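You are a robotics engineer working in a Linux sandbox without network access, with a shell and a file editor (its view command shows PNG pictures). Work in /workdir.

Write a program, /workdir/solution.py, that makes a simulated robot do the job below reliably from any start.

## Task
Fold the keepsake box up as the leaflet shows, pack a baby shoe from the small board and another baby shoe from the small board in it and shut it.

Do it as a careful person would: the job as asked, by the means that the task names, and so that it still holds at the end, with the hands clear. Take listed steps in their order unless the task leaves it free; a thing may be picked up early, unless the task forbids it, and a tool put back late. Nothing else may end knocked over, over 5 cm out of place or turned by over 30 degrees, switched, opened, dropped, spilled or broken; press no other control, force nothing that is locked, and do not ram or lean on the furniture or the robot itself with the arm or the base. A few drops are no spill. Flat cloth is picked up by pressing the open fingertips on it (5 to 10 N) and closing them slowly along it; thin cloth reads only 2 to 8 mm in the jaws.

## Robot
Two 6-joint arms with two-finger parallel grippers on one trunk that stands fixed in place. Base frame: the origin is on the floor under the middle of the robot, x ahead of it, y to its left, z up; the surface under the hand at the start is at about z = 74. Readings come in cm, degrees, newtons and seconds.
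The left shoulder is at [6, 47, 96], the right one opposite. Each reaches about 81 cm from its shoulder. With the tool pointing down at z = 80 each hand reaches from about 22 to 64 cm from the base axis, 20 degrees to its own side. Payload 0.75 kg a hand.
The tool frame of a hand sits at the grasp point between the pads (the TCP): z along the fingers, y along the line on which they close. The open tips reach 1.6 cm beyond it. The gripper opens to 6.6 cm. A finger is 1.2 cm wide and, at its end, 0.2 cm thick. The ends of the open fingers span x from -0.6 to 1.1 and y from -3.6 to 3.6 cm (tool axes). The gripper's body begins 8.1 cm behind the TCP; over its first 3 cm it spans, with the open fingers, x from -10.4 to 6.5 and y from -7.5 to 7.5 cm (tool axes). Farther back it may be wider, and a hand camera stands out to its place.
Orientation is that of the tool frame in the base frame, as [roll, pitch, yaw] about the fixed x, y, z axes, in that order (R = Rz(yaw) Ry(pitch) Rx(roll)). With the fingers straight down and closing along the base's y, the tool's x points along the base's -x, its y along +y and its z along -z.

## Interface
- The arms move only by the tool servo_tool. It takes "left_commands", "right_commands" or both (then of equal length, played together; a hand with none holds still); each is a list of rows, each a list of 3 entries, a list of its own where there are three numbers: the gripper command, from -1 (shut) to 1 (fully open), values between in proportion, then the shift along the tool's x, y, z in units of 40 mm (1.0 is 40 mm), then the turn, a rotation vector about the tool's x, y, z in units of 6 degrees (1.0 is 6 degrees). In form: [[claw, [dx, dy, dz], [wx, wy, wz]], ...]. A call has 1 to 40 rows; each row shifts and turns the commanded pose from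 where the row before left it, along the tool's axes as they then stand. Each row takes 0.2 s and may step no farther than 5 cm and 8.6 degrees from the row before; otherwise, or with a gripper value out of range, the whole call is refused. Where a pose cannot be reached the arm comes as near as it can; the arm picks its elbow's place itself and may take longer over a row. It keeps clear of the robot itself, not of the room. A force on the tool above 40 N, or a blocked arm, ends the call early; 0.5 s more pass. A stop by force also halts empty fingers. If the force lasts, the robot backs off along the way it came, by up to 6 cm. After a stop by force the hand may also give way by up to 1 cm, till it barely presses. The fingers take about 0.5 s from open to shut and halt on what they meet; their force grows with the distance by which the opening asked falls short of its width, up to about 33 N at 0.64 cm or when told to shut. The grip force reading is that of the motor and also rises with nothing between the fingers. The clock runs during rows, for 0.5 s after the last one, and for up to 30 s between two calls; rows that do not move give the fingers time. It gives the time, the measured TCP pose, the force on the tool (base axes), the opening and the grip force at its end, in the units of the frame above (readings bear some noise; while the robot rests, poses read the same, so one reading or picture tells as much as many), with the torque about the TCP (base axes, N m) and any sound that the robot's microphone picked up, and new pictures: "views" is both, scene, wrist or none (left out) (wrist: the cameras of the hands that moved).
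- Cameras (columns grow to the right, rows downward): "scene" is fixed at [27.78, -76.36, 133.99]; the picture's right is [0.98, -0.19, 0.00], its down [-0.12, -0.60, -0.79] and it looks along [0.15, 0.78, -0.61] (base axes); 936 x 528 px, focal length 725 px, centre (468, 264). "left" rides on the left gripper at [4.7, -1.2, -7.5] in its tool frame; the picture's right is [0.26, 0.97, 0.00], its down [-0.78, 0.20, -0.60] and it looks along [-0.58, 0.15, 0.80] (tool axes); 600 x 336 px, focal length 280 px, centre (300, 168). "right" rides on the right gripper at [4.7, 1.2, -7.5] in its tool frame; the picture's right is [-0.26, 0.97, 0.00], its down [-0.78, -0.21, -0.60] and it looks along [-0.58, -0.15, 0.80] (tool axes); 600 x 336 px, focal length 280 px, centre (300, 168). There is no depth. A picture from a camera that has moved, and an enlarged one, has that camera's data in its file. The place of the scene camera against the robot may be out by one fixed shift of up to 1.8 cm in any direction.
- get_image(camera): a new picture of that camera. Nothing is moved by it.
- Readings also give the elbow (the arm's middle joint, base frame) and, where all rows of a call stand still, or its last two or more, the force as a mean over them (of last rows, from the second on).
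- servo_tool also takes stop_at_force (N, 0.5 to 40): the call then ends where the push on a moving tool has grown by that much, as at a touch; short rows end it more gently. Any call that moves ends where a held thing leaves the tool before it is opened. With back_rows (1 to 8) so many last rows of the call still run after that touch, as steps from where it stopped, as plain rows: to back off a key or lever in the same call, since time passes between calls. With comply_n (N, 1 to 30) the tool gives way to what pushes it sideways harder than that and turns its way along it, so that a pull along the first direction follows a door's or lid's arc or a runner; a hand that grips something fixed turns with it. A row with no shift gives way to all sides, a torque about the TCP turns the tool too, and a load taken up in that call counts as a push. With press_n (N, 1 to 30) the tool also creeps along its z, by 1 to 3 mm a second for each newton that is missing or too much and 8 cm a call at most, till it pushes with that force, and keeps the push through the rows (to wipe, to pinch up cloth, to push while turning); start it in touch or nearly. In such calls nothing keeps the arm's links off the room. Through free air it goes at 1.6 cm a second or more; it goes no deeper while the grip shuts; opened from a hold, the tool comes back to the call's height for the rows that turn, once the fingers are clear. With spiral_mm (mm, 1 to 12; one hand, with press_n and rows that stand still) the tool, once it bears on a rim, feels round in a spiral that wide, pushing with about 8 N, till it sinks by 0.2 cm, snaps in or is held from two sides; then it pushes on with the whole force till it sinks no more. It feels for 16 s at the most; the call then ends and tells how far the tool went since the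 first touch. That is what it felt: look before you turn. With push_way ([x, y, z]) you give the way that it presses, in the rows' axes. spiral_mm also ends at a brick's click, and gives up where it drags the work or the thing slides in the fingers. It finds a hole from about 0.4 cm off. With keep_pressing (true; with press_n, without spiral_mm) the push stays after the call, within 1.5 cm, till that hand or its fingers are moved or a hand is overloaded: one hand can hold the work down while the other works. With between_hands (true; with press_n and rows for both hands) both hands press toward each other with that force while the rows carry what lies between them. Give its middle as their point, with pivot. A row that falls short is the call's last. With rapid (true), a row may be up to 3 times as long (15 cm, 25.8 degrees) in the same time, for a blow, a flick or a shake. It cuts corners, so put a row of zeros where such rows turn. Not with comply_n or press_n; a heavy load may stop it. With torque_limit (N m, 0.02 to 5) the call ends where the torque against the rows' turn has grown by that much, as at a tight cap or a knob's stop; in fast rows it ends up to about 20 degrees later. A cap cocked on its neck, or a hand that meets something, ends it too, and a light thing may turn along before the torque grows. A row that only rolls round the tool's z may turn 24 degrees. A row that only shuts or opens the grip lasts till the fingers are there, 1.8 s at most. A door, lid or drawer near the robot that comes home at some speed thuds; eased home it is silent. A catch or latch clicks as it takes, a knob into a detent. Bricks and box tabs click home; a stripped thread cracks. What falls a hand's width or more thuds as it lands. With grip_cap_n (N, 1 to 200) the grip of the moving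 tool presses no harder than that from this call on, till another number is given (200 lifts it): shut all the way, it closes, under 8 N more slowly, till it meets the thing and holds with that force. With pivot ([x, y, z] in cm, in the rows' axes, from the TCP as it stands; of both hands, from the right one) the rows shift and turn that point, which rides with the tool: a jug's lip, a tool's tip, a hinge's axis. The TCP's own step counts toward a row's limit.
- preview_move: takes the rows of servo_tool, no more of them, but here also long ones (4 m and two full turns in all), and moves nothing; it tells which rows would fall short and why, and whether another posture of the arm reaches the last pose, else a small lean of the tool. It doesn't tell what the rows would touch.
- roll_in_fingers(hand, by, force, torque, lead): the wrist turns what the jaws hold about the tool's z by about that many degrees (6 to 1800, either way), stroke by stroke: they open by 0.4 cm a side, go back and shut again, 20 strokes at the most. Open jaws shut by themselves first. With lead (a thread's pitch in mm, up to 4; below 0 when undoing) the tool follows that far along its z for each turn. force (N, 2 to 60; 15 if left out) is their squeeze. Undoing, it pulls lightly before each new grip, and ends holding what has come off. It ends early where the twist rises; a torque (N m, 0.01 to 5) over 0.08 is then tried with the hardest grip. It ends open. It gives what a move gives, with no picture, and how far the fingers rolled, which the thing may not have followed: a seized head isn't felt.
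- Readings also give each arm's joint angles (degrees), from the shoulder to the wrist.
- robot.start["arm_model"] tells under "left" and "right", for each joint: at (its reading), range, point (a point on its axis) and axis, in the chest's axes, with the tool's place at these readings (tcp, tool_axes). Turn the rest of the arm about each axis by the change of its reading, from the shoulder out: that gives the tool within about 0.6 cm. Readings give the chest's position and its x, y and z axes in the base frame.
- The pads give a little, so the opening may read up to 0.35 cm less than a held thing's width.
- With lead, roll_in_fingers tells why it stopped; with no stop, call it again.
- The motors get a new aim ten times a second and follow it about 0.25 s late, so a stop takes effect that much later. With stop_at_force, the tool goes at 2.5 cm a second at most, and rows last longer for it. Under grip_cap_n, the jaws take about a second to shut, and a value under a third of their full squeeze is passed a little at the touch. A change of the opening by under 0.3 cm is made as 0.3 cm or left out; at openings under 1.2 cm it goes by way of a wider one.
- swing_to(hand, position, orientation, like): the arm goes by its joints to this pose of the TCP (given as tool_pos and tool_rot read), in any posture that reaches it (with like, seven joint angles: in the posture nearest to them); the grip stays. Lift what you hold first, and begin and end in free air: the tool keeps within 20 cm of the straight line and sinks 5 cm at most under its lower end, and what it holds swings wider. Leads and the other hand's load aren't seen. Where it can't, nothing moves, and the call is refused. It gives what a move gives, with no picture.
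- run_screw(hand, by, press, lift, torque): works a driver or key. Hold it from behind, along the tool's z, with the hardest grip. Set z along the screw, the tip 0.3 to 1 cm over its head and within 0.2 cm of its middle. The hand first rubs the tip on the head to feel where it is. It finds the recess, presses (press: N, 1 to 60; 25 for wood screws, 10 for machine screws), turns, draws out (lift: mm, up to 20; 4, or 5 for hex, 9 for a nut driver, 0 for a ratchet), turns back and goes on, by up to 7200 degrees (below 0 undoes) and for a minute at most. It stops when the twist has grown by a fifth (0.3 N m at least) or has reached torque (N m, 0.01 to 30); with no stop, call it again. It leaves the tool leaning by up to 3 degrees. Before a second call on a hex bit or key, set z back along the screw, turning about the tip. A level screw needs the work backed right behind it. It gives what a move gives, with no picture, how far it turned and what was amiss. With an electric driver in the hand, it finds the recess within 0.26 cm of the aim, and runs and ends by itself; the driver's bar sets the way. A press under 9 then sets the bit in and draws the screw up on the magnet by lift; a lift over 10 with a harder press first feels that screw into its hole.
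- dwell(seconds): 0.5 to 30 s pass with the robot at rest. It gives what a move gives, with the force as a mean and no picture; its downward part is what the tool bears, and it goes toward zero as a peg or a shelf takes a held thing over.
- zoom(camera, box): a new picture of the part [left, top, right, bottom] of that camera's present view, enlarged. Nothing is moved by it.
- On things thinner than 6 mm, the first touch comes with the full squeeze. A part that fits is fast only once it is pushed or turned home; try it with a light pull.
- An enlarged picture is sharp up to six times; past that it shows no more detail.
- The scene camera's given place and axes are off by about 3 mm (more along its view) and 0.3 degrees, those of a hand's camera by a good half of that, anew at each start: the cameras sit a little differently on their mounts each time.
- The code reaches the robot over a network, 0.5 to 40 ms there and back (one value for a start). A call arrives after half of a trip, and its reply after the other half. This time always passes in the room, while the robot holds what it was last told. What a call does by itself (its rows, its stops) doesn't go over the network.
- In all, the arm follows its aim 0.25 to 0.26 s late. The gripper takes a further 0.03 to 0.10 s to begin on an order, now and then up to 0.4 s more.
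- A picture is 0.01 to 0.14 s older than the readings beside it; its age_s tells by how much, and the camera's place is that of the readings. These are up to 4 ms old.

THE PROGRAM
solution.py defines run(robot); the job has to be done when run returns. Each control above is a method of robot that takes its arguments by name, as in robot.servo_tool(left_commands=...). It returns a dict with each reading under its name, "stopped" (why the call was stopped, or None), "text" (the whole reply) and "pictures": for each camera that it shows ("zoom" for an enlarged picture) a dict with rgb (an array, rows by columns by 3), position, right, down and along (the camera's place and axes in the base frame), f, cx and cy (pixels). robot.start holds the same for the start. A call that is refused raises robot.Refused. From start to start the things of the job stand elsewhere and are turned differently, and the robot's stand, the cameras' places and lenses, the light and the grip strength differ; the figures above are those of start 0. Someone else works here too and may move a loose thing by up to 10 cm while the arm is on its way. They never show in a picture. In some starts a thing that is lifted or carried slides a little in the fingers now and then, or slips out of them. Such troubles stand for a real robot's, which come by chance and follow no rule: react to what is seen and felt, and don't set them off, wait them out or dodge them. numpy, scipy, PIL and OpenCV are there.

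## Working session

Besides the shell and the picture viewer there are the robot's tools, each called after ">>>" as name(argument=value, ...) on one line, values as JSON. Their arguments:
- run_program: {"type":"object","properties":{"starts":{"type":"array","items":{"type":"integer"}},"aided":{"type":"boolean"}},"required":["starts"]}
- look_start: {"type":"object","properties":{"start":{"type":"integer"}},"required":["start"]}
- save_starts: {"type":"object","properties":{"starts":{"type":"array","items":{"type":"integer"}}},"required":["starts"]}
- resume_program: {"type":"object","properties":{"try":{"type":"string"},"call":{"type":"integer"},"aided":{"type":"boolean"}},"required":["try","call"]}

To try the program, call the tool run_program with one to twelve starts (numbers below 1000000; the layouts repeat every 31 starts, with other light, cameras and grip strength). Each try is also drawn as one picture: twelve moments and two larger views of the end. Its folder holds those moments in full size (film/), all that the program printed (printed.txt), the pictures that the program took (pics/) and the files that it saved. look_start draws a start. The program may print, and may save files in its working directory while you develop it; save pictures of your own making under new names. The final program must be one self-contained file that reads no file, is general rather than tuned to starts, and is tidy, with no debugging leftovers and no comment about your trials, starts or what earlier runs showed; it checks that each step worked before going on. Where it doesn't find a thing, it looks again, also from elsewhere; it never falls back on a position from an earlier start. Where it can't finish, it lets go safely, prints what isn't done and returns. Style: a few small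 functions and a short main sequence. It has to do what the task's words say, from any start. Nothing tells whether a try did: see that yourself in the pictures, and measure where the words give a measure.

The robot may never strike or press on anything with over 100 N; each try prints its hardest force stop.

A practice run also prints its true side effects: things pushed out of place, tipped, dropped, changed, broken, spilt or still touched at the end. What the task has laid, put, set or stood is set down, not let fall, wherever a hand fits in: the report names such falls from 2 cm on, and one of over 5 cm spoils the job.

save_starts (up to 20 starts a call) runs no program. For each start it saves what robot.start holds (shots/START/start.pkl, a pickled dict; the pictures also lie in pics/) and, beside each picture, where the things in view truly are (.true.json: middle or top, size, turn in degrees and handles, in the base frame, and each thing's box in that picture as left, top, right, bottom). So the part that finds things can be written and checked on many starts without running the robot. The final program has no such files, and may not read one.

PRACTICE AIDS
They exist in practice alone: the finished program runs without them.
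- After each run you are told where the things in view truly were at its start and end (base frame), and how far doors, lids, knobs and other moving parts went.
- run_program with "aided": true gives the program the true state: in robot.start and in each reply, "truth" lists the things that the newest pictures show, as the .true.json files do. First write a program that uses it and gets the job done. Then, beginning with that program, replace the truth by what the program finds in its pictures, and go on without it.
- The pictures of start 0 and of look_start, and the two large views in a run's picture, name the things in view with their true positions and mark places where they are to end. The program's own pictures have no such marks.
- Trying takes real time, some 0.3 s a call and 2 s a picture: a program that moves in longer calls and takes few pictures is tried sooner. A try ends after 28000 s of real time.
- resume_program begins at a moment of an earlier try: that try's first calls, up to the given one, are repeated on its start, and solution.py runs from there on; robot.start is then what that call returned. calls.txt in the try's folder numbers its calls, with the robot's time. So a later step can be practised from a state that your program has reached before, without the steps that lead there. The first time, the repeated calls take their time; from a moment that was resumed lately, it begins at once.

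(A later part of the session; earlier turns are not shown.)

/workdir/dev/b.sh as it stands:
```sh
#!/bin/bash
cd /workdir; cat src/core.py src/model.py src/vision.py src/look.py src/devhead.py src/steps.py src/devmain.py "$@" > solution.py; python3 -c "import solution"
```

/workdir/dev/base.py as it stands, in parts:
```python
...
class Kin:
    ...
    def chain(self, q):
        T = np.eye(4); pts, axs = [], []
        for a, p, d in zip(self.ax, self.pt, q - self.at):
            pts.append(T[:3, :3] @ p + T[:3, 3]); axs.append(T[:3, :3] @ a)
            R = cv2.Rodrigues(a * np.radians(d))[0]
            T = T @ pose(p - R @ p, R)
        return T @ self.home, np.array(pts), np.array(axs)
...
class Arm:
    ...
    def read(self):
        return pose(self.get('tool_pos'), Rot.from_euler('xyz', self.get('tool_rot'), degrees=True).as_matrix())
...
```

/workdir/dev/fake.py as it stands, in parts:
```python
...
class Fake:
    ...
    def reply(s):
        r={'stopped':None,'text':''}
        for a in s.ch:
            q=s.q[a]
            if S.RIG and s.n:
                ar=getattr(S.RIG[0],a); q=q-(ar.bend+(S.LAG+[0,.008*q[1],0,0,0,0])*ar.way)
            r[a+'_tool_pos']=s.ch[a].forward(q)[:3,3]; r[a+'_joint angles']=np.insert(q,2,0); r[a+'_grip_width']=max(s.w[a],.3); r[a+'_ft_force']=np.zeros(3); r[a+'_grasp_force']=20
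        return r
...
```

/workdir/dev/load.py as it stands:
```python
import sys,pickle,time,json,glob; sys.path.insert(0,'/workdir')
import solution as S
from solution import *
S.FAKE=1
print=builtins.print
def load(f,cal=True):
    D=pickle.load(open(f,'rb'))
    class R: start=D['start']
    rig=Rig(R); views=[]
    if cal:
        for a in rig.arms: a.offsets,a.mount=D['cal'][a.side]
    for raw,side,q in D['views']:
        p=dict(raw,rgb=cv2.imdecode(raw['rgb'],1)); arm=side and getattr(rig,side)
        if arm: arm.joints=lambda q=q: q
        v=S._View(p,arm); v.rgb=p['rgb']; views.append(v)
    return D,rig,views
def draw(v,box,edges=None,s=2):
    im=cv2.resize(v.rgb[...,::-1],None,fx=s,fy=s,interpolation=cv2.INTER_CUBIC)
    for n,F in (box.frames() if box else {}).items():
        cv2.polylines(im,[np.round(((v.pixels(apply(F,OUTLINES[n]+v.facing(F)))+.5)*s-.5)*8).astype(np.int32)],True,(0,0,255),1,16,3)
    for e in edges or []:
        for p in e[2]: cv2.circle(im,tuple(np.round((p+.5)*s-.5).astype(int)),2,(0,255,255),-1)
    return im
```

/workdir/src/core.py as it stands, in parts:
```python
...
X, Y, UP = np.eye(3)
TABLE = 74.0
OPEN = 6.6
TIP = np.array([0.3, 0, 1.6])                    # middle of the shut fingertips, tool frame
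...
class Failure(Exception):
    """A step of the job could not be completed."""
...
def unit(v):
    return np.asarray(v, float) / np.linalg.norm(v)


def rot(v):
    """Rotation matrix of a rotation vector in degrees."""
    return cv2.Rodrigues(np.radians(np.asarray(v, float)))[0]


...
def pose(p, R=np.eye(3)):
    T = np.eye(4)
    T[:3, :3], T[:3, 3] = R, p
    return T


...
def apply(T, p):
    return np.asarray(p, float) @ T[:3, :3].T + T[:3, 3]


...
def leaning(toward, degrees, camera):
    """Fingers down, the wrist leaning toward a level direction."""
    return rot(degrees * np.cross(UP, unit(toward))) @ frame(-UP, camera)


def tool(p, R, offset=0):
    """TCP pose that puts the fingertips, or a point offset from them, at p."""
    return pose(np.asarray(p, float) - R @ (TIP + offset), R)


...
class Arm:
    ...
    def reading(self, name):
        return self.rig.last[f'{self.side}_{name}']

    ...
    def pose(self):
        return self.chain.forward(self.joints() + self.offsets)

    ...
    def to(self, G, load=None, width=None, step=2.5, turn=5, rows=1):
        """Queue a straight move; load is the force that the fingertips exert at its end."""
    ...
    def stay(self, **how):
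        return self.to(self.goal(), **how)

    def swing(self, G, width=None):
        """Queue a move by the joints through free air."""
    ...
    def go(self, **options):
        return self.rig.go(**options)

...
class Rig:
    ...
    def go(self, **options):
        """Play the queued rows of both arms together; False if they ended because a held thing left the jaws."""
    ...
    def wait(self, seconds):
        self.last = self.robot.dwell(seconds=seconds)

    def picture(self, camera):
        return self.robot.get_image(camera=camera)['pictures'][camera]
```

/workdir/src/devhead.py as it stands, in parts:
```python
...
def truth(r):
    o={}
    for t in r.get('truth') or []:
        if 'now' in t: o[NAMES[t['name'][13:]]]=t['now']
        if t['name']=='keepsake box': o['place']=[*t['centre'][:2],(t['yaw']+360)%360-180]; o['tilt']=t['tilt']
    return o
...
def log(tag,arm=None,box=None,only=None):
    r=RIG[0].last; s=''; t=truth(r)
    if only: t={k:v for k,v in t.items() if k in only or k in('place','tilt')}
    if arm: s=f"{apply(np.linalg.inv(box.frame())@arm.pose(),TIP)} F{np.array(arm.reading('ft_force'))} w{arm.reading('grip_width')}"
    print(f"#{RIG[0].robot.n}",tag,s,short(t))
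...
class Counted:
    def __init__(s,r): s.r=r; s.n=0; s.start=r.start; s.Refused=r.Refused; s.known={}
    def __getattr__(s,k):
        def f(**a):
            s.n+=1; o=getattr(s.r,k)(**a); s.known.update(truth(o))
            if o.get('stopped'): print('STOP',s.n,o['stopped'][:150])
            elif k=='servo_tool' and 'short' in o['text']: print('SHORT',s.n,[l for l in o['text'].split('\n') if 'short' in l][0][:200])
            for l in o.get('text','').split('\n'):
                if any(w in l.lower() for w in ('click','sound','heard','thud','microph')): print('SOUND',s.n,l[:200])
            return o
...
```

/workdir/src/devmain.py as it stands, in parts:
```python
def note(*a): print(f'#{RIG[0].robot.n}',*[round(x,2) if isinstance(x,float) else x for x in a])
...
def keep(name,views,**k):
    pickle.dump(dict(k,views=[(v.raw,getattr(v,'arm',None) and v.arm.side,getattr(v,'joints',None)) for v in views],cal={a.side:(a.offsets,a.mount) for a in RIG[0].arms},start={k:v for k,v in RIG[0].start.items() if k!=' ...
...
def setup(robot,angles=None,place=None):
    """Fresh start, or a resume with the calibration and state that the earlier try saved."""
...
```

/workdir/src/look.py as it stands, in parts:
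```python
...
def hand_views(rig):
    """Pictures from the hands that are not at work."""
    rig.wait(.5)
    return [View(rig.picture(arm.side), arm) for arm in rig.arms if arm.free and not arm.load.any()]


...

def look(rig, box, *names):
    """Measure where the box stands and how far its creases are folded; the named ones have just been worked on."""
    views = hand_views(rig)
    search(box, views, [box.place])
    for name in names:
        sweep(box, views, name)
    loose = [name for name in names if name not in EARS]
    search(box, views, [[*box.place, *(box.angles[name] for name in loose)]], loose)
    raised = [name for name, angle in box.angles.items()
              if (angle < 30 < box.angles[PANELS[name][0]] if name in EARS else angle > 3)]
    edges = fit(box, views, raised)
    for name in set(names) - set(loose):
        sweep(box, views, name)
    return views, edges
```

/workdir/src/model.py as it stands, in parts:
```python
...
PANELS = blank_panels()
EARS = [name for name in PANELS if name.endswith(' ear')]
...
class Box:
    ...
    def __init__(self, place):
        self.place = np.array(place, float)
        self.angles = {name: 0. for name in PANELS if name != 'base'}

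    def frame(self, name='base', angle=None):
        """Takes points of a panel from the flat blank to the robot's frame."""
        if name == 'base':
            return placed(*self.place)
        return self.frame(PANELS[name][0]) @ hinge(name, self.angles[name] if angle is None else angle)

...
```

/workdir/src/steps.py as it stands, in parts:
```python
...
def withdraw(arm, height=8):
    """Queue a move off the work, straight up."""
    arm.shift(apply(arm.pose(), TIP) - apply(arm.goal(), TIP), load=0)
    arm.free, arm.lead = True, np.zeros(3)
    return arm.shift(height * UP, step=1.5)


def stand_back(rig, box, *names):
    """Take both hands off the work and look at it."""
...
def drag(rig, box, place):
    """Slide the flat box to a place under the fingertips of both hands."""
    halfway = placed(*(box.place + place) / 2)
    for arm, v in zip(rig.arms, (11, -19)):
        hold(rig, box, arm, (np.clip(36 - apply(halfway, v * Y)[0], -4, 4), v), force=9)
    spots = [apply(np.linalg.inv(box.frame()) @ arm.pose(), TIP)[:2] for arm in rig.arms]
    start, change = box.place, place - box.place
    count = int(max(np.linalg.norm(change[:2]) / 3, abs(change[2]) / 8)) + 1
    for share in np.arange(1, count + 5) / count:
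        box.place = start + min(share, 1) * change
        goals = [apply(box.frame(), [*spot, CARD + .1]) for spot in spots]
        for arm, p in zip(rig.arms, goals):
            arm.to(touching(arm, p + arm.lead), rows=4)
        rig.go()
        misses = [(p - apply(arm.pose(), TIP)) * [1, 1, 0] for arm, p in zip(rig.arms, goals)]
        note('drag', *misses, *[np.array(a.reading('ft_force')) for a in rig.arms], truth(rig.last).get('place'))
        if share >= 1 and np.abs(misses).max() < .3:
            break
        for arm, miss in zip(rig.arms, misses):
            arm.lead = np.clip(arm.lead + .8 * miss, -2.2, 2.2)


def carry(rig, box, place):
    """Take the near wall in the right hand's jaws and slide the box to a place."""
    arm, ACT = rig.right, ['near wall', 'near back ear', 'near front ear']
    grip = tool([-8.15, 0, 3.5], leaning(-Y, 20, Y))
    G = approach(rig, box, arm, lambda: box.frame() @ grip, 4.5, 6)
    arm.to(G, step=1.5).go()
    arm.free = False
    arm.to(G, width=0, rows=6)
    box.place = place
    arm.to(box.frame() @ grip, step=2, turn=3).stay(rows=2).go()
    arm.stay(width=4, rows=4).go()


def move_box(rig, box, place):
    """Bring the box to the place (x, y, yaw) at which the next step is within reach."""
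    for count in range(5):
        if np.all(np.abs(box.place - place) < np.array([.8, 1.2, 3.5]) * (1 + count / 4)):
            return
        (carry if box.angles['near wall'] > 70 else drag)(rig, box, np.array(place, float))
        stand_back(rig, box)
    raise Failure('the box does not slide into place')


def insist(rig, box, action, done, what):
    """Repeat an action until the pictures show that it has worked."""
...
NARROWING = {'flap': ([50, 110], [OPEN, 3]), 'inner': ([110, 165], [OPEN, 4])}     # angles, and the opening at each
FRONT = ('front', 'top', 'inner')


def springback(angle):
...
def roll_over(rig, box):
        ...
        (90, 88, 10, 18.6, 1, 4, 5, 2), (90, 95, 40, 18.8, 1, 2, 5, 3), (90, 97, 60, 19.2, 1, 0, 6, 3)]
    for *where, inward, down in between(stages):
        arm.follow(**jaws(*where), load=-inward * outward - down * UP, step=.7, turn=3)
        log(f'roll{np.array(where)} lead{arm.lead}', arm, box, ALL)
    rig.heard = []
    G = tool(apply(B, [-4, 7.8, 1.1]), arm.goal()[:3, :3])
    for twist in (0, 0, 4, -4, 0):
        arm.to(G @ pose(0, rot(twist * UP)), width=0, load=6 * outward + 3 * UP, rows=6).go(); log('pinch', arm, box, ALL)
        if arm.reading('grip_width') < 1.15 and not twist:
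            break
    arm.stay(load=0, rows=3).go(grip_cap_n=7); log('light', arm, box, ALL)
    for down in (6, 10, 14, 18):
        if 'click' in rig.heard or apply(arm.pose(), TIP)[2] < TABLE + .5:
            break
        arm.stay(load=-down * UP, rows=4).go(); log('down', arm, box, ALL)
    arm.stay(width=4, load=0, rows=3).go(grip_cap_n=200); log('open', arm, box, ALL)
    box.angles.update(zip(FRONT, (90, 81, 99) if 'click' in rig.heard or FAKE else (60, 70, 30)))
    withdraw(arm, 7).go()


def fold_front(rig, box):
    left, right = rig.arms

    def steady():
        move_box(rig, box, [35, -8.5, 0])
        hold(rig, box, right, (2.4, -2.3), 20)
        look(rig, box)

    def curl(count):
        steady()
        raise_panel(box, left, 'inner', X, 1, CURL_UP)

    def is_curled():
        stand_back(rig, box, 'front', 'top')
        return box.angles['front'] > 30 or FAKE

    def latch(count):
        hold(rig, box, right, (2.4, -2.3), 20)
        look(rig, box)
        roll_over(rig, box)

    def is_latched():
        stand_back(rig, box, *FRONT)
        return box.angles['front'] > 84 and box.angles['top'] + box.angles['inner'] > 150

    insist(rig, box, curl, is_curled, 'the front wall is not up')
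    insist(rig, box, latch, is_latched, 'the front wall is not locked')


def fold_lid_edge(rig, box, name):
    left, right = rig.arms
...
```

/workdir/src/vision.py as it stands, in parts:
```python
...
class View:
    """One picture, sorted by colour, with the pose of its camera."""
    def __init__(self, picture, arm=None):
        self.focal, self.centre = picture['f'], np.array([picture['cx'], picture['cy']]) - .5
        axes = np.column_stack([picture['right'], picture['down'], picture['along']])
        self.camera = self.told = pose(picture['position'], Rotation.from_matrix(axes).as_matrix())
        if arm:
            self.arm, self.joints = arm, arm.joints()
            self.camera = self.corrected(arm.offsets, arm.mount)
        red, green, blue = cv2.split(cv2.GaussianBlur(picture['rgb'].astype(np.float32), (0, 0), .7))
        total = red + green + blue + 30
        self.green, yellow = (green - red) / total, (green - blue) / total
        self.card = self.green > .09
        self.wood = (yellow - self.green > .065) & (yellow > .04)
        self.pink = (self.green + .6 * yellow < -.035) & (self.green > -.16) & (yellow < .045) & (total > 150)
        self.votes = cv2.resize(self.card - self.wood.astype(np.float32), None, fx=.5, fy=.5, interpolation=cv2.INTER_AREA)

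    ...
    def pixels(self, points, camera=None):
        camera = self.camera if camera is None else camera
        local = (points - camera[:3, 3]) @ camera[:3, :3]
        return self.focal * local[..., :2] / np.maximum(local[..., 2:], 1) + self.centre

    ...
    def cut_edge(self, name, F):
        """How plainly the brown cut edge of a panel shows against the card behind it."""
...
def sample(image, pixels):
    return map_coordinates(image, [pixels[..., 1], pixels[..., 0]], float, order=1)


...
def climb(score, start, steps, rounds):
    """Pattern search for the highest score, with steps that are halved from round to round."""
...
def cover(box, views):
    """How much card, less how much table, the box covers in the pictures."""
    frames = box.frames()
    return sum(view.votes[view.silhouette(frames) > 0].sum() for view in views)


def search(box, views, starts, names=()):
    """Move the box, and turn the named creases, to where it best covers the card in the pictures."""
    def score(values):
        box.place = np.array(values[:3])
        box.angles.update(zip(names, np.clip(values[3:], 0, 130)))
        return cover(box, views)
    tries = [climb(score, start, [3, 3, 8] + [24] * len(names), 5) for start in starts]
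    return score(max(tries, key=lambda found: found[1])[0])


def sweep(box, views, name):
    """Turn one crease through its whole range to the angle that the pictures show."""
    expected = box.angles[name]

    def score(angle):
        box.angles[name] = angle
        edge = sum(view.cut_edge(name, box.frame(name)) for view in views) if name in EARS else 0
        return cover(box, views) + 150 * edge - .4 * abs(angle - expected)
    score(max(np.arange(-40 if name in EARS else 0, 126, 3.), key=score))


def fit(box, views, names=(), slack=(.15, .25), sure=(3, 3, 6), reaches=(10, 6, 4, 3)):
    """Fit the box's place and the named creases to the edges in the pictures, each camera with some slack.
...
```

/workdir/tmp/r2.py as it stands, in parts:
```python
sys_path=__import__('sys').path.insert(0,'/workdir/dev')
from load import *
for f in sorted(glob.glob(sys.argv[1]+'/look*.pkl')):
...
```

View /workdir/tmp/a.png

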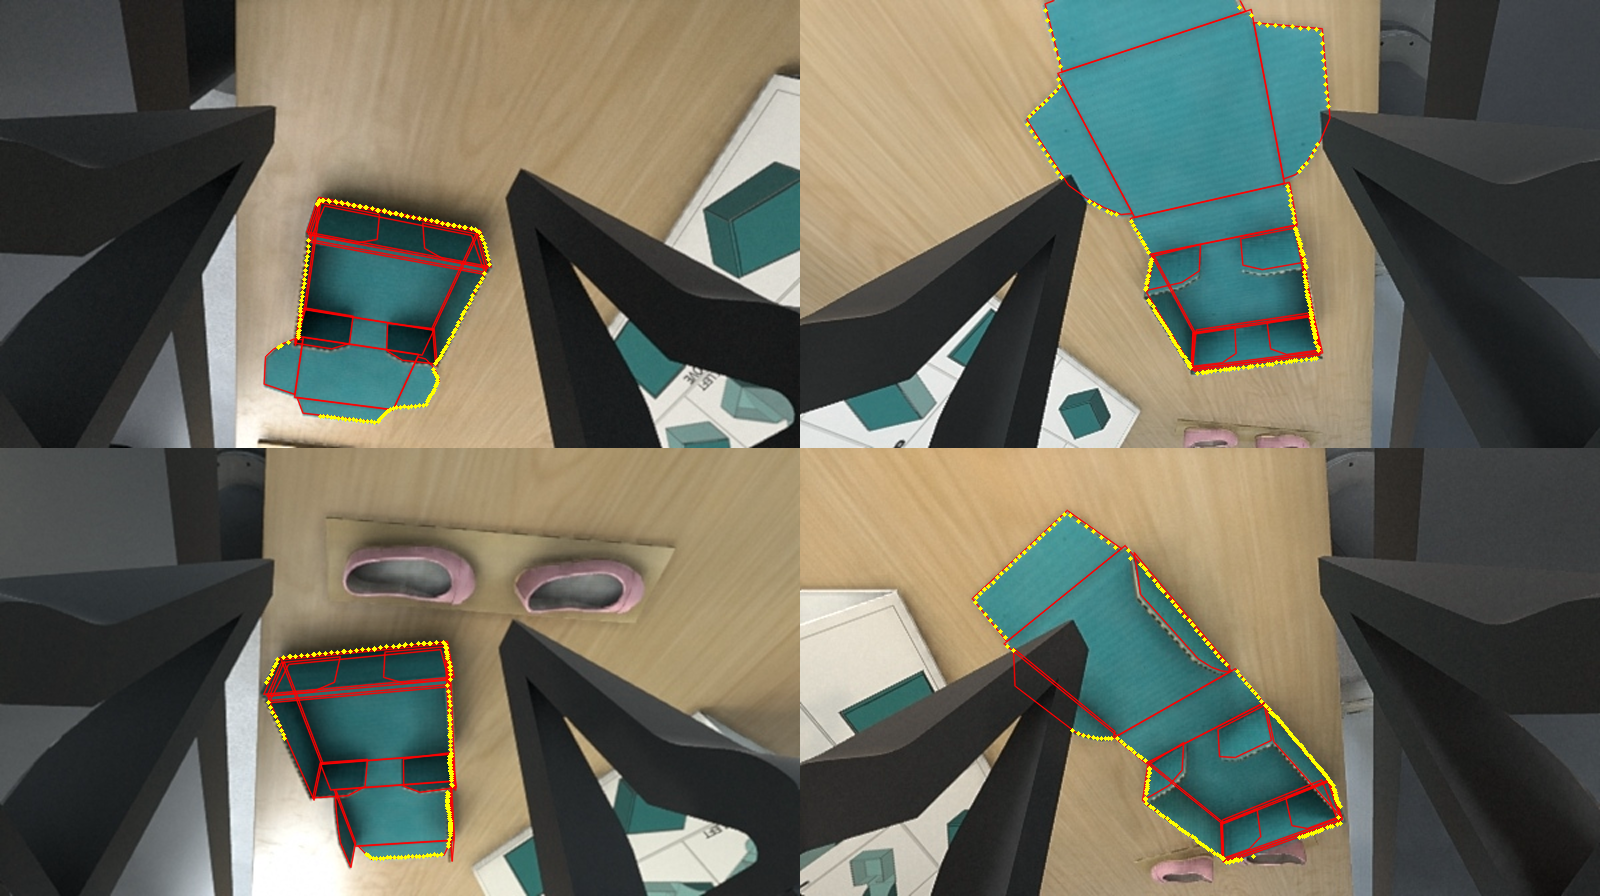

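```bash
cd /workdir; python3 - <<'E'
p='src/vision.py'; s=open(p).read()
s=s.replace("self.wood = (yellow - self.green > .065) & (yellow > .04)","self.wood = (yellow - self.green > .065) & (yellow > .04) | (total > 690) & (self.green < .02)")
s=s.replace("""        edge = sum(view.cut_edge(name, box.frame(name)) for view in views) if name in EARS else 0
""","""        edge = sum(view.cut_edge(name, box.frame(name)) for view in views)
""")
s=s.replace("np.arange(-40 if name in EARS else 0, 126, 3.)","np.arange(-40 if name in EARS else 0, 126, 2.)")
open(p,'w').write(s)
p='src/model.py'; s=open(p).read()
s=s.replace("""if name != 'base'}
""","""if name != 'base'}
        self.locked = set()
""")
open(p,'w').write(s)
p='src/look.py'; s=open(p).read()
i=s.index("def look(")
s=s[:i]+'''def look(rig, box, *names):
    """Measure where the box stands and how far its creases are folded; the named ones have just been worked on."""
    views = hand_views(rig)
    search(box, views, [box.place])
    for _ in range(2):
        for name in names:
            sweep(box, views, name)
        search(box, views, [box.place])
        raised = [name for name, angle in box.angles.items() if name not in box.locked
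                  and (angle < 30 < box.angles[PANELS[name][0]] if name in EARS else angle > 3)]
        edges = fit(box, views, raised)
        if not names:
            break
    return views, edges
'''
open(p,'w').write(s)
p='src/vision.py'; s=open(p).read()
a=s.index("def search("); b=s.index("def sweep(")
s=s[:a]+'''def search(box, views, starts):
    """Move the box to where it best covers the card in the pictures."""
    def score(place):
        box.place = place
        return cover(box, views)
    box.place = max((climb(score, start, [3, 3, 8], 5) for start in starts), key=lambda found: found[1])[0]


'''+s[b:]
open(p,'w').write(s)
p='src/steps.py'; s=open(p).read()
s=s.replace('''    """Take the near wall in the right hand's jaws and slide the box to a place."""
    arm, ACT = rig.right, ['near wall', 'near back ear', 'near front ear']
    grip = tool([-8.15, 0, 3.5], leaning(-Y, 20, Y))''','''    """Take a side wall in the right hand's jaws and slide the box to a place."""
    arm, ACT = rig.right, ['near wall', 'far wall', 'near back ear', 'near front ear']
    grip = tool([-8.15 if box.angles['near wall'] > 70 else 8.15, 0, 3.5], leaning(-Y, 20, Y))''')
s=s.replace("(carry if box.angles['near wall'] > 70 else drag)","(carry if box.angles['far wall'] > 70 else drag)")
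s=s.replace("force=9)","force=11)").replace("-2.2, 2.2)","-1.5, 1.5)")
s=s.replace("""        stand_back(rig, box, *FRONT)
        return box.angles['front'] > 84 and box.angles['top'] + box.angles['inner'] > 150
""","""        stand_back(rig, box, *FRONT)
        return box.angles['front'] > 79
""")
s=s.replace("""    insist(rig, box, latch, is_latched, 'the front wall is not locked')
""","""    insist(rig, box, latch, is_latched, 'the front wall is not locked')
    box.angles.update(LOCKED)
    box.locked.update(LOCKED)
""")
s=s.replace("""FRONT = ('front', 'top', 'inner')
""","""FRONT = ('front', 'top', 'inner')
LOCKED = {'front': 90, 'top': 81, 'inner': 99, 'far wall': 90, 'near wall': 90, 'far front ear': 90, 'near front ear': 90}
""")
s=s.replace("""box.angles.update(zip(FRONT, (90, 81, 99) if 'click' in rig.heard or FAKE else (60, 70, 30)))""","""box.angles.update(LOCKED if rig.heard or FAKE else dict(front=60, top=70, inner=30))""")
s=s.replace("if 'click' in rig.heard or apply","if len(rig.heard) > 1 or apply")
open(p,'w').write(s)
E
cat > src/shoes.py <<'E'


# ---------------------------------------------------------------- the shoes

SLOTS = (-3.6, 2.)      # where the shoes lie across the box
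SHOE_MIDDLE = TABLE + 2.3


def shoes_in(view, box, filled=()):
    """The shoes in a picture, apart from those in the filled slots: middle, long axis and length of each."""
    x, y = np.meshgrid(np.arange(15, 70, .2), np.arange(-20, 55, .2), indexing='ij')
    points = np.stack([x, y, np.full(x.shape, SHOE_MIDDLE)], -1)
    u, v, _ = np.moveaxis(apply(np.linalg.inv(box.frame()), points), -1, 0)
    pink = (sample(view.pink, view.pixels(points)) > .5) & ((points - view.camera[:3, 3]) @ view.camera[:3, 2] > 2)
    for slot in filled:
        pink &= (np.abs(u) > 7.5) | (np.abs(v - slot) > 3.1)
    pink = cv2.morphologyEx(pink.astype(np.uint8), cv2.MORPH_CLOSE, np.ones((5, 5), np.uint8))
    shoes = []
    for outline in cv2.findContours(pink, cv2.RETR_EXTERNAL, cv2.CHAIN_APPROX_NONE)[0]:
        hull = cv2.moments(cv2.convexHull(outline))
        if hull['m00'] * .04 > 10:
            angle = np.arctan2(2 * hull['mu11'], hull['mu02'] - hull['mu20']) / 2
            R = rot(np.degrees(angle) * UP)
            spread = points[outline[:, 0, 1], outline[:, 0, 0]] @ R
            shoes.append((R @ (spread.min(0) + spread.max(0)) / 2, R[:, 0], np.ptp(spread, axis=0)[:2], hull['m00'] * .04))
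    return shoes


def shoe_grip(arm, middle, axis):
    """The pose that grips a shoe across its middle, leaning along it as far as the reach demands."""
    home = (arm.chain.points[1] - middle) * [1, 1, 0]
    side = axis * np.sign(axis @ (unit(home) - X))
    lean = np.interp(np.linalg.norm(home), [50, 62], [0, 25]) * (side @ unit(home))
    return tool(middle - .5 * UP, leaning(side, lean, side)), side


def overlook(rig, box, G, side, height, filled):
    """The shoes that the left hand sees from above and a little behind the pose G."""
    rig.left.swing(pose(height * UP + (1 + height / 2.5) * side) @ G, OPEN).go()
    rig.wait(.5)
    view = View(rig.picture('left'), rig.left)
    shoes = shoes_in(view, box, filled)
    keep(f'shoe{rig.robot.n:04d}', [view], got=(box.place, dict(box.angles)), truth=dict(rig.robot.known), shoes=rig.robot.shoes)
    note('shoes', *[f"{m[:2]} {np.degrees(np.arctan(a[1] / a[0])):.0f} {size} {area:.0f} |" for m, a, size, area in shoes], 'true', rig.robot.shoes)
    return shoes


def find_shoe(rig, box, filled):
    """Look round for a shoe that is not packed yet, then follow it till the hand is right over it."""
    arm = rig.left
    for x, y, side in ((36, 26, -X), (47, 30, -X), (38, 34, Y), (34, 14, -X), (30, 40, -X), (44, 14, Y)):
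        shoes = overlook(rig, box, tool([x, y, TABLE], frame(-UP, side)), side, 20, filled)
        for height in (14, 7, 7, 7, 7):
            if not shoes:
                break
            middle, axis, *_ = min(shoes, key=lambda shoe: np.linalg.norm(shoe[0] - apply(arm.pose(), TIP)))
            shoes = overlook(rig, box, *shoe_grip(arm, middle, axis), height, filled)
            for shoe in shoes:
                if height < 10 and np.linalg.norm(shoe[0] - middle) < 1.5:
                    return shoe[:2]
    raise Failure('no shoe was found')


def put_shoe(rig, box, slot, filled):
    arm = rig.left
    middle, axis = find_shoe(rig, box, filled)
    G, side = shoe_grip(arm, middle, axis)
    in_hand = np.linalg.inv(pose(middle, np.column_stack([-side, np.cross(side, UP), UP]))) @ G
    arm.to(pose(3.5 * UP) @ G).go()
    arm.to(G, step=1).go(); log('around', arm, box, ['x']); note(apply(arm.pose(), TIP) - apply(G, TIP))
    arm.to(G, width=0, rows=8).go(grip_cap_n=14); log('grip', arm, box, ['x']); note(apply(arm.pose(), TIP) - apply(G, TIP), arm.reading('grasp_force'))

    def carried(G, **how):
        if not arm.to(G, **how).go() or not 2.5 < arm.reading('grip_width') < 5.8:
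            raise Failure('the shoe is not in the jaws')
        log('carried', arm, box, ['x']); note(apply(arm.pose(), TIP) - apply(G, TIP), rig.robot.shoes)

    def target():
        return box.frame() @ pose([0, slot, SHOE_MIDDLE - TABLE - .1]) @ in_hand

    carried(pose(7.5 * UP) @ G, step=1.5)
    carried(pose(7.5 * UP) @ target())
    look(rig, box)
    carried(pose(7.2 * UP) @ target())
    carried(pose(1.2 * UP) @ target(), step=1.2)
    carried(pose(-.1 * UP) @ target(), step=.4)
    arm.stay(width=arm.reading('grip_width') + 1.3, rows=2).stay(rows=3).go(grip_cap_n=200); log('open', arm, box, ['x'])
    withdraw(arm, 7).go()


def pack_shoes(rig, box):
    for index, slot in enumerate(SLOTS):
        def done():
            if rig.left.width < 1:
                rig.left.stay(width=OPEN, rows=3).go(grip_cap_n=200)
            stand_back(rig, box)
            B = box.frame()
            shoes = overlook(rig, box, tool(apply(B, [0, slot, 2]), frame(-UP, -B[:3, 0])), -B[:3, 0], 14, SLOTS[:index])
            return any(np.all(np.abs(apply(np.linalg.inv(B), shoe[0])[:2] - [0, slot]) < [2, 1.4])
                       and abs(shoe[1] @ B[:3, 0]) > .9 for shoe in shoes)

        insist(rig, box, lambda count: put_shoe(rig, box, slot, SLOTS[:index]), done, 'a shoe is not packed')
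E
sed -i 's#src/steps.py#src/steps.py src/shoes.py#' dev/b.sh
python3 - <<'E'
p='/workdir/src/devhead.py'; s=open(p).read()
s=s.replace("s.known={}","s.known={}; s.shoes=[]")
s=s.replace("s.known.update(truth(o))","s.known.update(truth(o)); s.shoes=[(*t['centre'],(t['yaw']+180)%180-90,t['tilt']) for t in o.get('truth') or [] if t['name']=='baby shoe'] or s.shoes")
open(p,'w').write(s)
E
cat > dev/res.sh <<'E'
#!/bin/bash
# res.sh rundir looknumber
echo /workdir/runs/$1/look$(printf %04d $2).pkl > /workdir/tmp/resume.txt; ls $(cat /workdir/tmp/resume.txt); sed -n "$2p" /workdir/runs/$1/calls.txt | cut -c1-100; wc -l /workdir/runs/$1/calls.txt
E
chmod +x dev/res.sh; dev/res.sh 059_start13 633
cat > src/m3.py <<'E'
def run(robot):
    rig,box=setup(robot); box.angles.update(LOCKED); box.locked.update(LOCKED)
    pack_shoes(rig,box); note('STAGE shoes'); stand_back(rig,box)
E
dev/b.sh src/m3.py;  python3 tmp/r2.py runs/059_start13 1 | cut -c1-150; python3 tmp/r2.py runs/059_start4 1 | cut -c1-150 | head -8
```

```text
/workdir/runs/059_start13/look0633.pkl
633 1094.5 s get_image
633 /workdir/runs/059_start13/calls.txt
0114 [0.1 0.1 0.4] 0.5s fw:92(91) ffe:-32(-34) fbe:-36(-34)
0127 [0.1 0.  0. ] 0.5s fw:91(91) ffe:-32(-34) fbe:-36(-34)
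0200 [0.  0.1 0. ] 0.5s fw:91(91) ffe:-32(-34) fbe:-36(-34) nw:87(87) nfe:-15(-15) nbe:-14(-15)
0229 [ 0.1  0.  -0.1] 0.5s fw:91(91) ffe:-32(-34) fbe:-36(-34) nw:88(87) nfe:-16(-15) nbe:88(91)
0247 [0.2 0.1 0.5] 0.7s fw:91(91) ffe:-32(-34) fbe:-36(-34) nw:89(88) nfe:90(88) nbe:88(91)
0276 [ 0.2 -0.   0.3] 0.9s fw:84(84) ffe:86(83) fbe:-38(-34) nw:88(88) nfe:90(88) nbe:86(91)
0305 [ 0.2 -0.1  0.3] 1.0s fw:83(83) ffe:84(83) fbe:94(90) nw:88(88) nfe:90(88) nbe:96(91)
0373 [ 0.1 -0.1  0.2] 1.4s f:49(50) t:42(39) fw:86(87) ffe:98(85) fbe:88(88) nw:89(88) nfe:102(88) nbe:86(91)
0407 [ 0.1 -0.   0.6] 1.5s f:89(90) t:80(81) i:98(98) fw:90(90) ffe:96(90) fbe:88(85) nw:91(90) nfe:90(90) nbe:94(90)
0475 [-0.  -0.1  0.7] 1.2s f:89(90) t:81(81) i:99(98) fw:90(90) fw:101(100) ffe:84(90) fbe:86(85) nw:91(90) nfe:88(90) nbe:86(90)
0543 [ 0.3 -0.   0.6] 1.2s f:90(90) t:81(81) i:99(98) fw:91(90) fw:102(100) ffe:88(90) fbe:86(85) nw:90(90) nw:97(91) nfe:98(90) nbe:90(90)
0572 [ 0.3 -0.   0.5] 1.3s f:91(90) t:82(81) i:99(98) fw:91(90) fw:103(100) ffe:88(90) fbe:86(85) nw:90(90) nw:100(93) nfe:102(90) nbe:90(90)
0633 [0.1 0.1 0.7] 1.2s f:89(90) t:78(81) i:98(98) f:54(54) fw:91(90) fw:101(100) ffe:86(90) fbe:88(85) nw:91(89) nw:97(93) nfe:98(90) nbe:92(90)
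0129 [ 0.   0.2 -0.3] 0.5s fw:89(89) ffe:-23(-24) fbe:-25(-24)
0217 [-0.   0.2  0.2] 0.5s fw:89(88) ffe:-21(-24) fbe:-25(-24) nw:87(87) nfe:-17(-18) nbe:-18(-18)
0246 [ 0.   0.2 -0.5] 0.5s fw:88(88) ffe:-24(-24) fbe:-25(-24) nw:88(87) nfe:-17(-18) nbe:86(90)
0264 [0.1 0.2 0.4] 0.7s fw:88(88) ffe:-25(-23) fbe:-24(-23) nw:89(88) nfe:94(90) nbe:84(90)
0293 [ 0.   0.1 -0.1] 0.9s fw:84(85) ffe:88(87) fbe:-28(-23) nw:89(88) nfe:96(90) nbe:82(90)
0311 [-0.1  0.1 -0. ] 1.0s fw:82(83) ffe:88(87) fbe:92(89) nw:89(88) nfe:94(90) nbe:82(90)
0379 [-0.  0. -0.] 1.4s f:47(50) t:44(41) fw:88(89) ffe:82(87) fbe:92(89) nw:89(88) nfe:106(90) nbe:86(90)
0412 [-0.1  0.1 -0.1] 1.6s f:89(90) t:46(81) i:77(98) fw:89(90) ffe:88(90) fbe:90(86) nw:91(90) nfe:88(90) nbe:84(90)
```

>>> resume_program(try="059_start13", call=633, aided=true)

```text
start 13: the program ran to its end; ended at 1172 s after 62 calls; force stops 1, the hardest at 40 N; side effects: none; picture: runs/060_start13/film.png
truly, at the start (base frame, cm): keepsake box middle [42.4, -11.6, 74.1], turned 144.0 degrees; baby shoe middle [32.0, 22.4, 76.2], turned -82.0 degrees; keepsake box inside top [42.3, -11.7, 74.3], turned 144.0 degrees; baby shoe middle [45.8, 24.8, 76.2], turned -77.0 degrees; keepsake box right side middle [33.5, -5.2, 74.1], turned to -0.0 degrees (shut 90.0, open 0.0); small board middle [38.9, 23.7, 74.2], turned -80.0 degrees; keepsake box right back ear middle [27.2, -13.9, 74.1], turned to 0.0 degrees (shut 90.0, open 0.0); keepsake box right front ear middle [39.9, 3.5, 74.1], turned to -0.0 degrees (shut 90.0, open 0.0); keepsake box back wall middle [36.0, -20.4, 74.1], turned to -0.0 degrees (shut 90.0, open 0.0); keepsake box right lid wing middle [21.7, -23.3, 74.1], turned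 to 0.0 degrees (shut 90.0, open 0.0); keepsake box front wall middle [48.8, -2.7, 74.1], turned to -0.0 degrees (shut 90.0, open 0.0); keepsake box wall top middle [50.6, -0.3, 74.1], turned to -0.0 degrees (shut 90.0, open 0.0); keepsake box lid middle [29.8, -28.8, 74.1], turned to 0.0 degrees (shut 90.0, open 0.0); keepsake box inner wall middle [52.4, 2.2, 74.1], turned to -0.0 degrees (shut 90.0, open 0.0); keepsake box left side middle [51.2, -18.0, 74.1], turned to -0.0 degrees (shut 90.0, open 0.0); keepsake box left back ear middle [44.9, -26.7, 74.1], turned to 0.0 degrees (shut 90.0, open 0.0)
truly, at the end (base frame, cm): keepsake box middle [31.8, 6.6, 74.1], turned -172.0 degrees; baby shoe middle [32.6, 3.0, 76.1], turned -82.0 degrees; keepsake box inside top [31.9, 6.4, 74.3], turned -172.0 degrees; baby shoe middle [32.1, 8.6, 76.1], turned -78.0 degrees; keepsake box lid flap middle [36.3, -23.4, 76.0], turned to 53.7 degrees (shut 90.0, open 0.0); keepsake box wall top middle [30.7, 14.3, 79.7], turned to 81.2 degrees (shut 90.0, open 0.0); keepsake box right lid wing middle [27.5, -16.0, 76.3], turned to 92.6 degrees (shut 90.0, open 0.0); keepsake box front wall middle [30.7, 14.7, 76.9], turned to 89.6 degrees (shut 90.0, open 0.0); keepsake box inner wall middle [30.8, 13.9, 77.0], turned to 97.9 degrees (shut 90.0, open 0.0); small board middle [38.9, 23.6, 74.2], turned -80.0 degrees; keepsake box lid middle [35.0, -14.5, 74.2], turned to -0.0 degrees (shut 90.0, open 0.0); keepsake box left lid wing middle [42.3, -13.8, 76.2], turned to 99.9 degrees (shut 90.0, open 0.0); keepsake box left side middle [39.9, 7.7, 76.9], turned to 90.1 degrees (shut 90.0, open 0.0); keepsake box right back ear middle [27.8, -1.9, 76.9], turned to 89.9 degrees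 (shut 90.0, open 0.0); keepsake box right side middle [23.8, 5.4, 76.9], turned to 89.4 degrees (shut 90.0, open 0.0); keepsake box back wall middle [33.4, -4.3, 74.1], turned to 0.0 degrees (shut 90.0, open 0.0)
truly, parts that move: keepsake box right side turns from 90 (shut) to 0 (open) degrees: -0 at the start, -0.1 to 148.6 on the way, 89.4 at the end; keepsake box right back ear turns from 90 (shut) to 0 (open) degrees: 0 at the start, -34 to 153.6 on the way, 89.9 at the end; keepsake box right front ear turns from 90 (shut) to 0 (open) degrees: -0 at the start, -34.1 to 148.6 on the way, 89.6 at the end; keepsake box back wall turns from 90 (shut) to 0 (open) degrees: -0 at the start, -1.7 to 0.3 on the way, 0 at the end; keepsake box right lid wing turns from 90 (shut) to 0 (open) degrees: 0 at the start, 0 to 161.5 on the way, 92.6 at the end; keepsake box front wall turns from 90 (shut) to 0 (open) degrees: -0 at the start, -2.5 to 90.5 on the way, 89.6 at the end; keepsake box wall top turns from 90 (shut) to 0 (open) degrees: -0 at the start, -0.1 to 98.1 on the way, 81.2 at the end; keepsake box lid turns from 90 (shut) to 0 (open) degrees: 0 at the start, -0.2 to 0.2 on the way, -0 at the end
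```

```bash
cd /workdir; cut -c1-210 runs/060_start13/log.txt; cat > tmp/sh.py <<'E'
sys_path=__import__('sys').path.insert(0,'/workdir/dev')
from load import *
ims=[]
for f in sys.argv[1:]:
    D,rig,views=load(f); v=views[0]; im=v.rgb[...,::-1].copy(); e=cv2.morphologyEx(v.pink.astype('u1'),cv2.MORPH_GRADIENT,np.ones((2,2),'u1'))>0; im[e]=(0,255,0); ims.append(im)
while len(ims)%3: ims.append(ims[0]*0)
cv2.imwrite('/workdir/tmp/a.png',np.vstack([np.hstack(ims[i:i+3]) for i in range(0,len(ims),3)]))
E
python3 tmp/sh.py $(ls runs/060*/shoe*.pkl | sed -n '1p;2p;3p;4p;7p;8p')
```

```text
#636 shoes [45.1 25.2] 10 [10.8  4.2] 37 | [31.7 22.8] 7 [10.3  4.3] 36 | true [(32.0, 22.4, 76.2, 8.0, 0), (45.8, 24.8, 76.2, 13.0, 0)]
#639 shoes [45.  24.9] 10 [11.1  4.1] 36 | [31.7 22.6] 5 [10.3  4. ] 34 | true [(32.0, 22.4, 76.2, 8.0, 0), (45.8, 24.8, 76.2, 13.0, 0)]
#642 shoes [44.8 24.9] 10 [11.1  4. ] 35 | [31.6 22.6] 5 [10.1  4. ] 33 | true [(32.0, 22.4, 76.2, 8.0, 0), (45.8, 24.8, 76.2, 13.0, 0)]
#644 around [ 2.3 15.7  1.8] F[0.4 0.4 0.8] w6.6  [31.8, 6.6, 8.0]
#644 [0.2 0.  0. ]
#645 grip [ 2.2 15.4  2. ] F[ 2.1 -1.7  0.1] w3.67  [31.8, 6.6, 8.0]
#645 [ 0.2 -0.3  0.2] 12.7
#646 carried [ 1.9 15.9  8.9] F[-0.7  0.9 -1.8] w3.67  [31.8, 6.6, 8.0]
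#646 [-0.2  0.2 -0.4] [(31.6, 22.3, 83.1, 5.0, 1), (45.8, 24.8, 76.2, 13.0, 0)]
#647 carried [ 0.1 -3.2  8.8] F[-2.3  3.   0.2] w3.67  [31.8, 6.6, 8.0]
#647 [ 0.   0.4 -0.4] [(32.7, 3.2, 83.0, 9.0, 2), (45.8, 24.8, 76.2, 13.0, 0)]
#650 look put_shoe [21, 201] [32.   6.9  8.6] moved [ 0.1  0.1 -0.1] err [0.2 0.3 0.6] !far back ear:92(85)
#651 carried [ 0.1 -3.8  9.1] F[ 2.6 -3.8 -1.7] w3.67  [31.8, 6.6, 8.0]
#651 [ 0.2 -0.2  0.2] [(32.8, 2.7, 83.3, 9.0, 0), (45.8, 24.8, 76.2, 13.0, 0)]
#652 carried [ 0.  -3.6  2.8] F[-0.1 -1.3  1.1] w3.67  [31.8, 6.6, 8.0]
#652 [ 0.  -0.  -0.1] [(32.7, 2.9, 77.0, 9.0, 1), (45.8, 24.8, 76.2, 13.0, 0)]
#653 carried [-0.1 -3.5  1.9] F[-2.1  3.1  5.4] w3.67  [31.8, 6.6, 8.0]
#653 [-0.1  0.1  0.3] [(32.6, 3.0, 76.1, 8.0, 1), (45.8, 24.8, 76.2, 13.0, 0)]
#654 open [-0.1 -3.5  1.9] F[ 0.6 -0.3 -0.1] w4.93  [31.8, 6.6, 8.0]
#659 look stand_back [189, 231] [31.9  6.7  8.7] moved [-0.1 -0.2  0. ] err [0.1 0.1 0.7] !far back ear:92(85)
#662 shoes [46.6 23.8] 31 [8.6 3.8] 22 | [32.2  3.1] 6 [10.1  4. ] 32 | true [(32.6, 3.0, 76.1, 8.0, 0), (45.8, 24.8, 76.2, 13.0, 0)]
#665 shoes [45.1 25.1] 10 [10.7  4.3] 37 | true [(32.6, 3.0, 76.1, 8.0, 0), (45.8, 24.8, 76.2, 13.0, 0)]
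#668 shoes [45.3 25. ] 10 [10.3  4.1] 34 | true [(32.6, 3.0, 76.1, 8.0, 0), (45.8, 24.8, 76.2, 13.0, 0)]
#671 shoes [45.4 25. ] 10 [10.2  4.1] 33 | true [(32.6, 3.0, 76.1, 8.0, 0), (45.8, 24.8, 76.2, 13.0, 0)]
#673 around [16.3 16.   1.8] F[ 0.5 -0.1  0.8] w6.6  [31.8, 6.6, 8.0]
#673 [ 0.3 -0.1  0. ]
#674 grip [16.  16.1  1.8] F[ 3.  -0.2 -0.2] w3.64  [31.8, 6.6, 8.0]
#674 [-0.  0. -0.] 12.4
#675 carried [16.  16.2  9.1] F[-0.3  0.3 -1.3] w3.64  [31.8, 6.6, 8.0]
#675 [-0.1  0.1 -0.2] [(32.6, 3.0, 76.1, 8.0, 0), (45.8, 24.6, 83.6, 13.0, 0)]
#676 carried [0.  2.2 9.1] F[-1.8  2.3 -0.9] w3.64  [31.8, 6.6, 8.0]
#676 [ 0.   0.2 -0.1] [(32.6, 3.0, 76.1, 8.0, 0), (32.0, 8.4, 83.7, 11.0, 1)]
#679 look put_shoe [20, 194] [32.   6.9  8.5] moved [ 0.   0.2 -0.2] err [0.2 0.3 0.5] !far back ear:92(85)
#680 carried [0.1 1.8 9. ] F[ 0.3 -1.6  0.7] w3.64  [31.8, 6.6, 8.0]
#680 [ 0.1 -0.2  0.1] [(32.6, 3.0, 76.1, 8.0, 0), (32.2, 8.3, 83.6, 12.0, 0)]
#681 carried [0.  2.2 2.8] F[ 0.1 -0.1  0.5] w3.64  [31.8, 6.6, 8.0]
#681 [ 0.   0.2 -0.1] [(32.6, 3.0, 76.1, 8.0, 0), (32.1, 8.7, 77.3, 11.0, 0)]
#682 carried [0.  2.1 1.5] F[-1.8  2.2  2. ] w3.64  [31.8, 6.6, 8.0]
#682 [ 0.   0.1 -0.1] [(32.6, 3.0, 76.1, 8.0, 0), (32.1, 8.6, 76.1, 12.0, 0)]
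#683 open [0.1 2.  1.5] F[-0.9  2.1  1.3] w4.9  [31.8, 6.6, 8.0]
#688 look stand_back [203, 244] [31.9  6.7  8.6] moved [-0.  -0.2  0.1] err [0.1 0.1 0.6] !far back ear:92(85)
#691 shoes [31.7  8.7] 9 [10.2  4. ] 33 | true [(32.6, 3.0, 76.1, 8.0, 0), (32.1, 8.6, 76.1, 12.0, 0)]
#691 STAGE shoes
#695 look stand_back [192, 215] [31.9  6.7  8.8] moved [ 0.  -0.   0.2] err [0.1 0.1 0.8] !far back ear:92(85)
```

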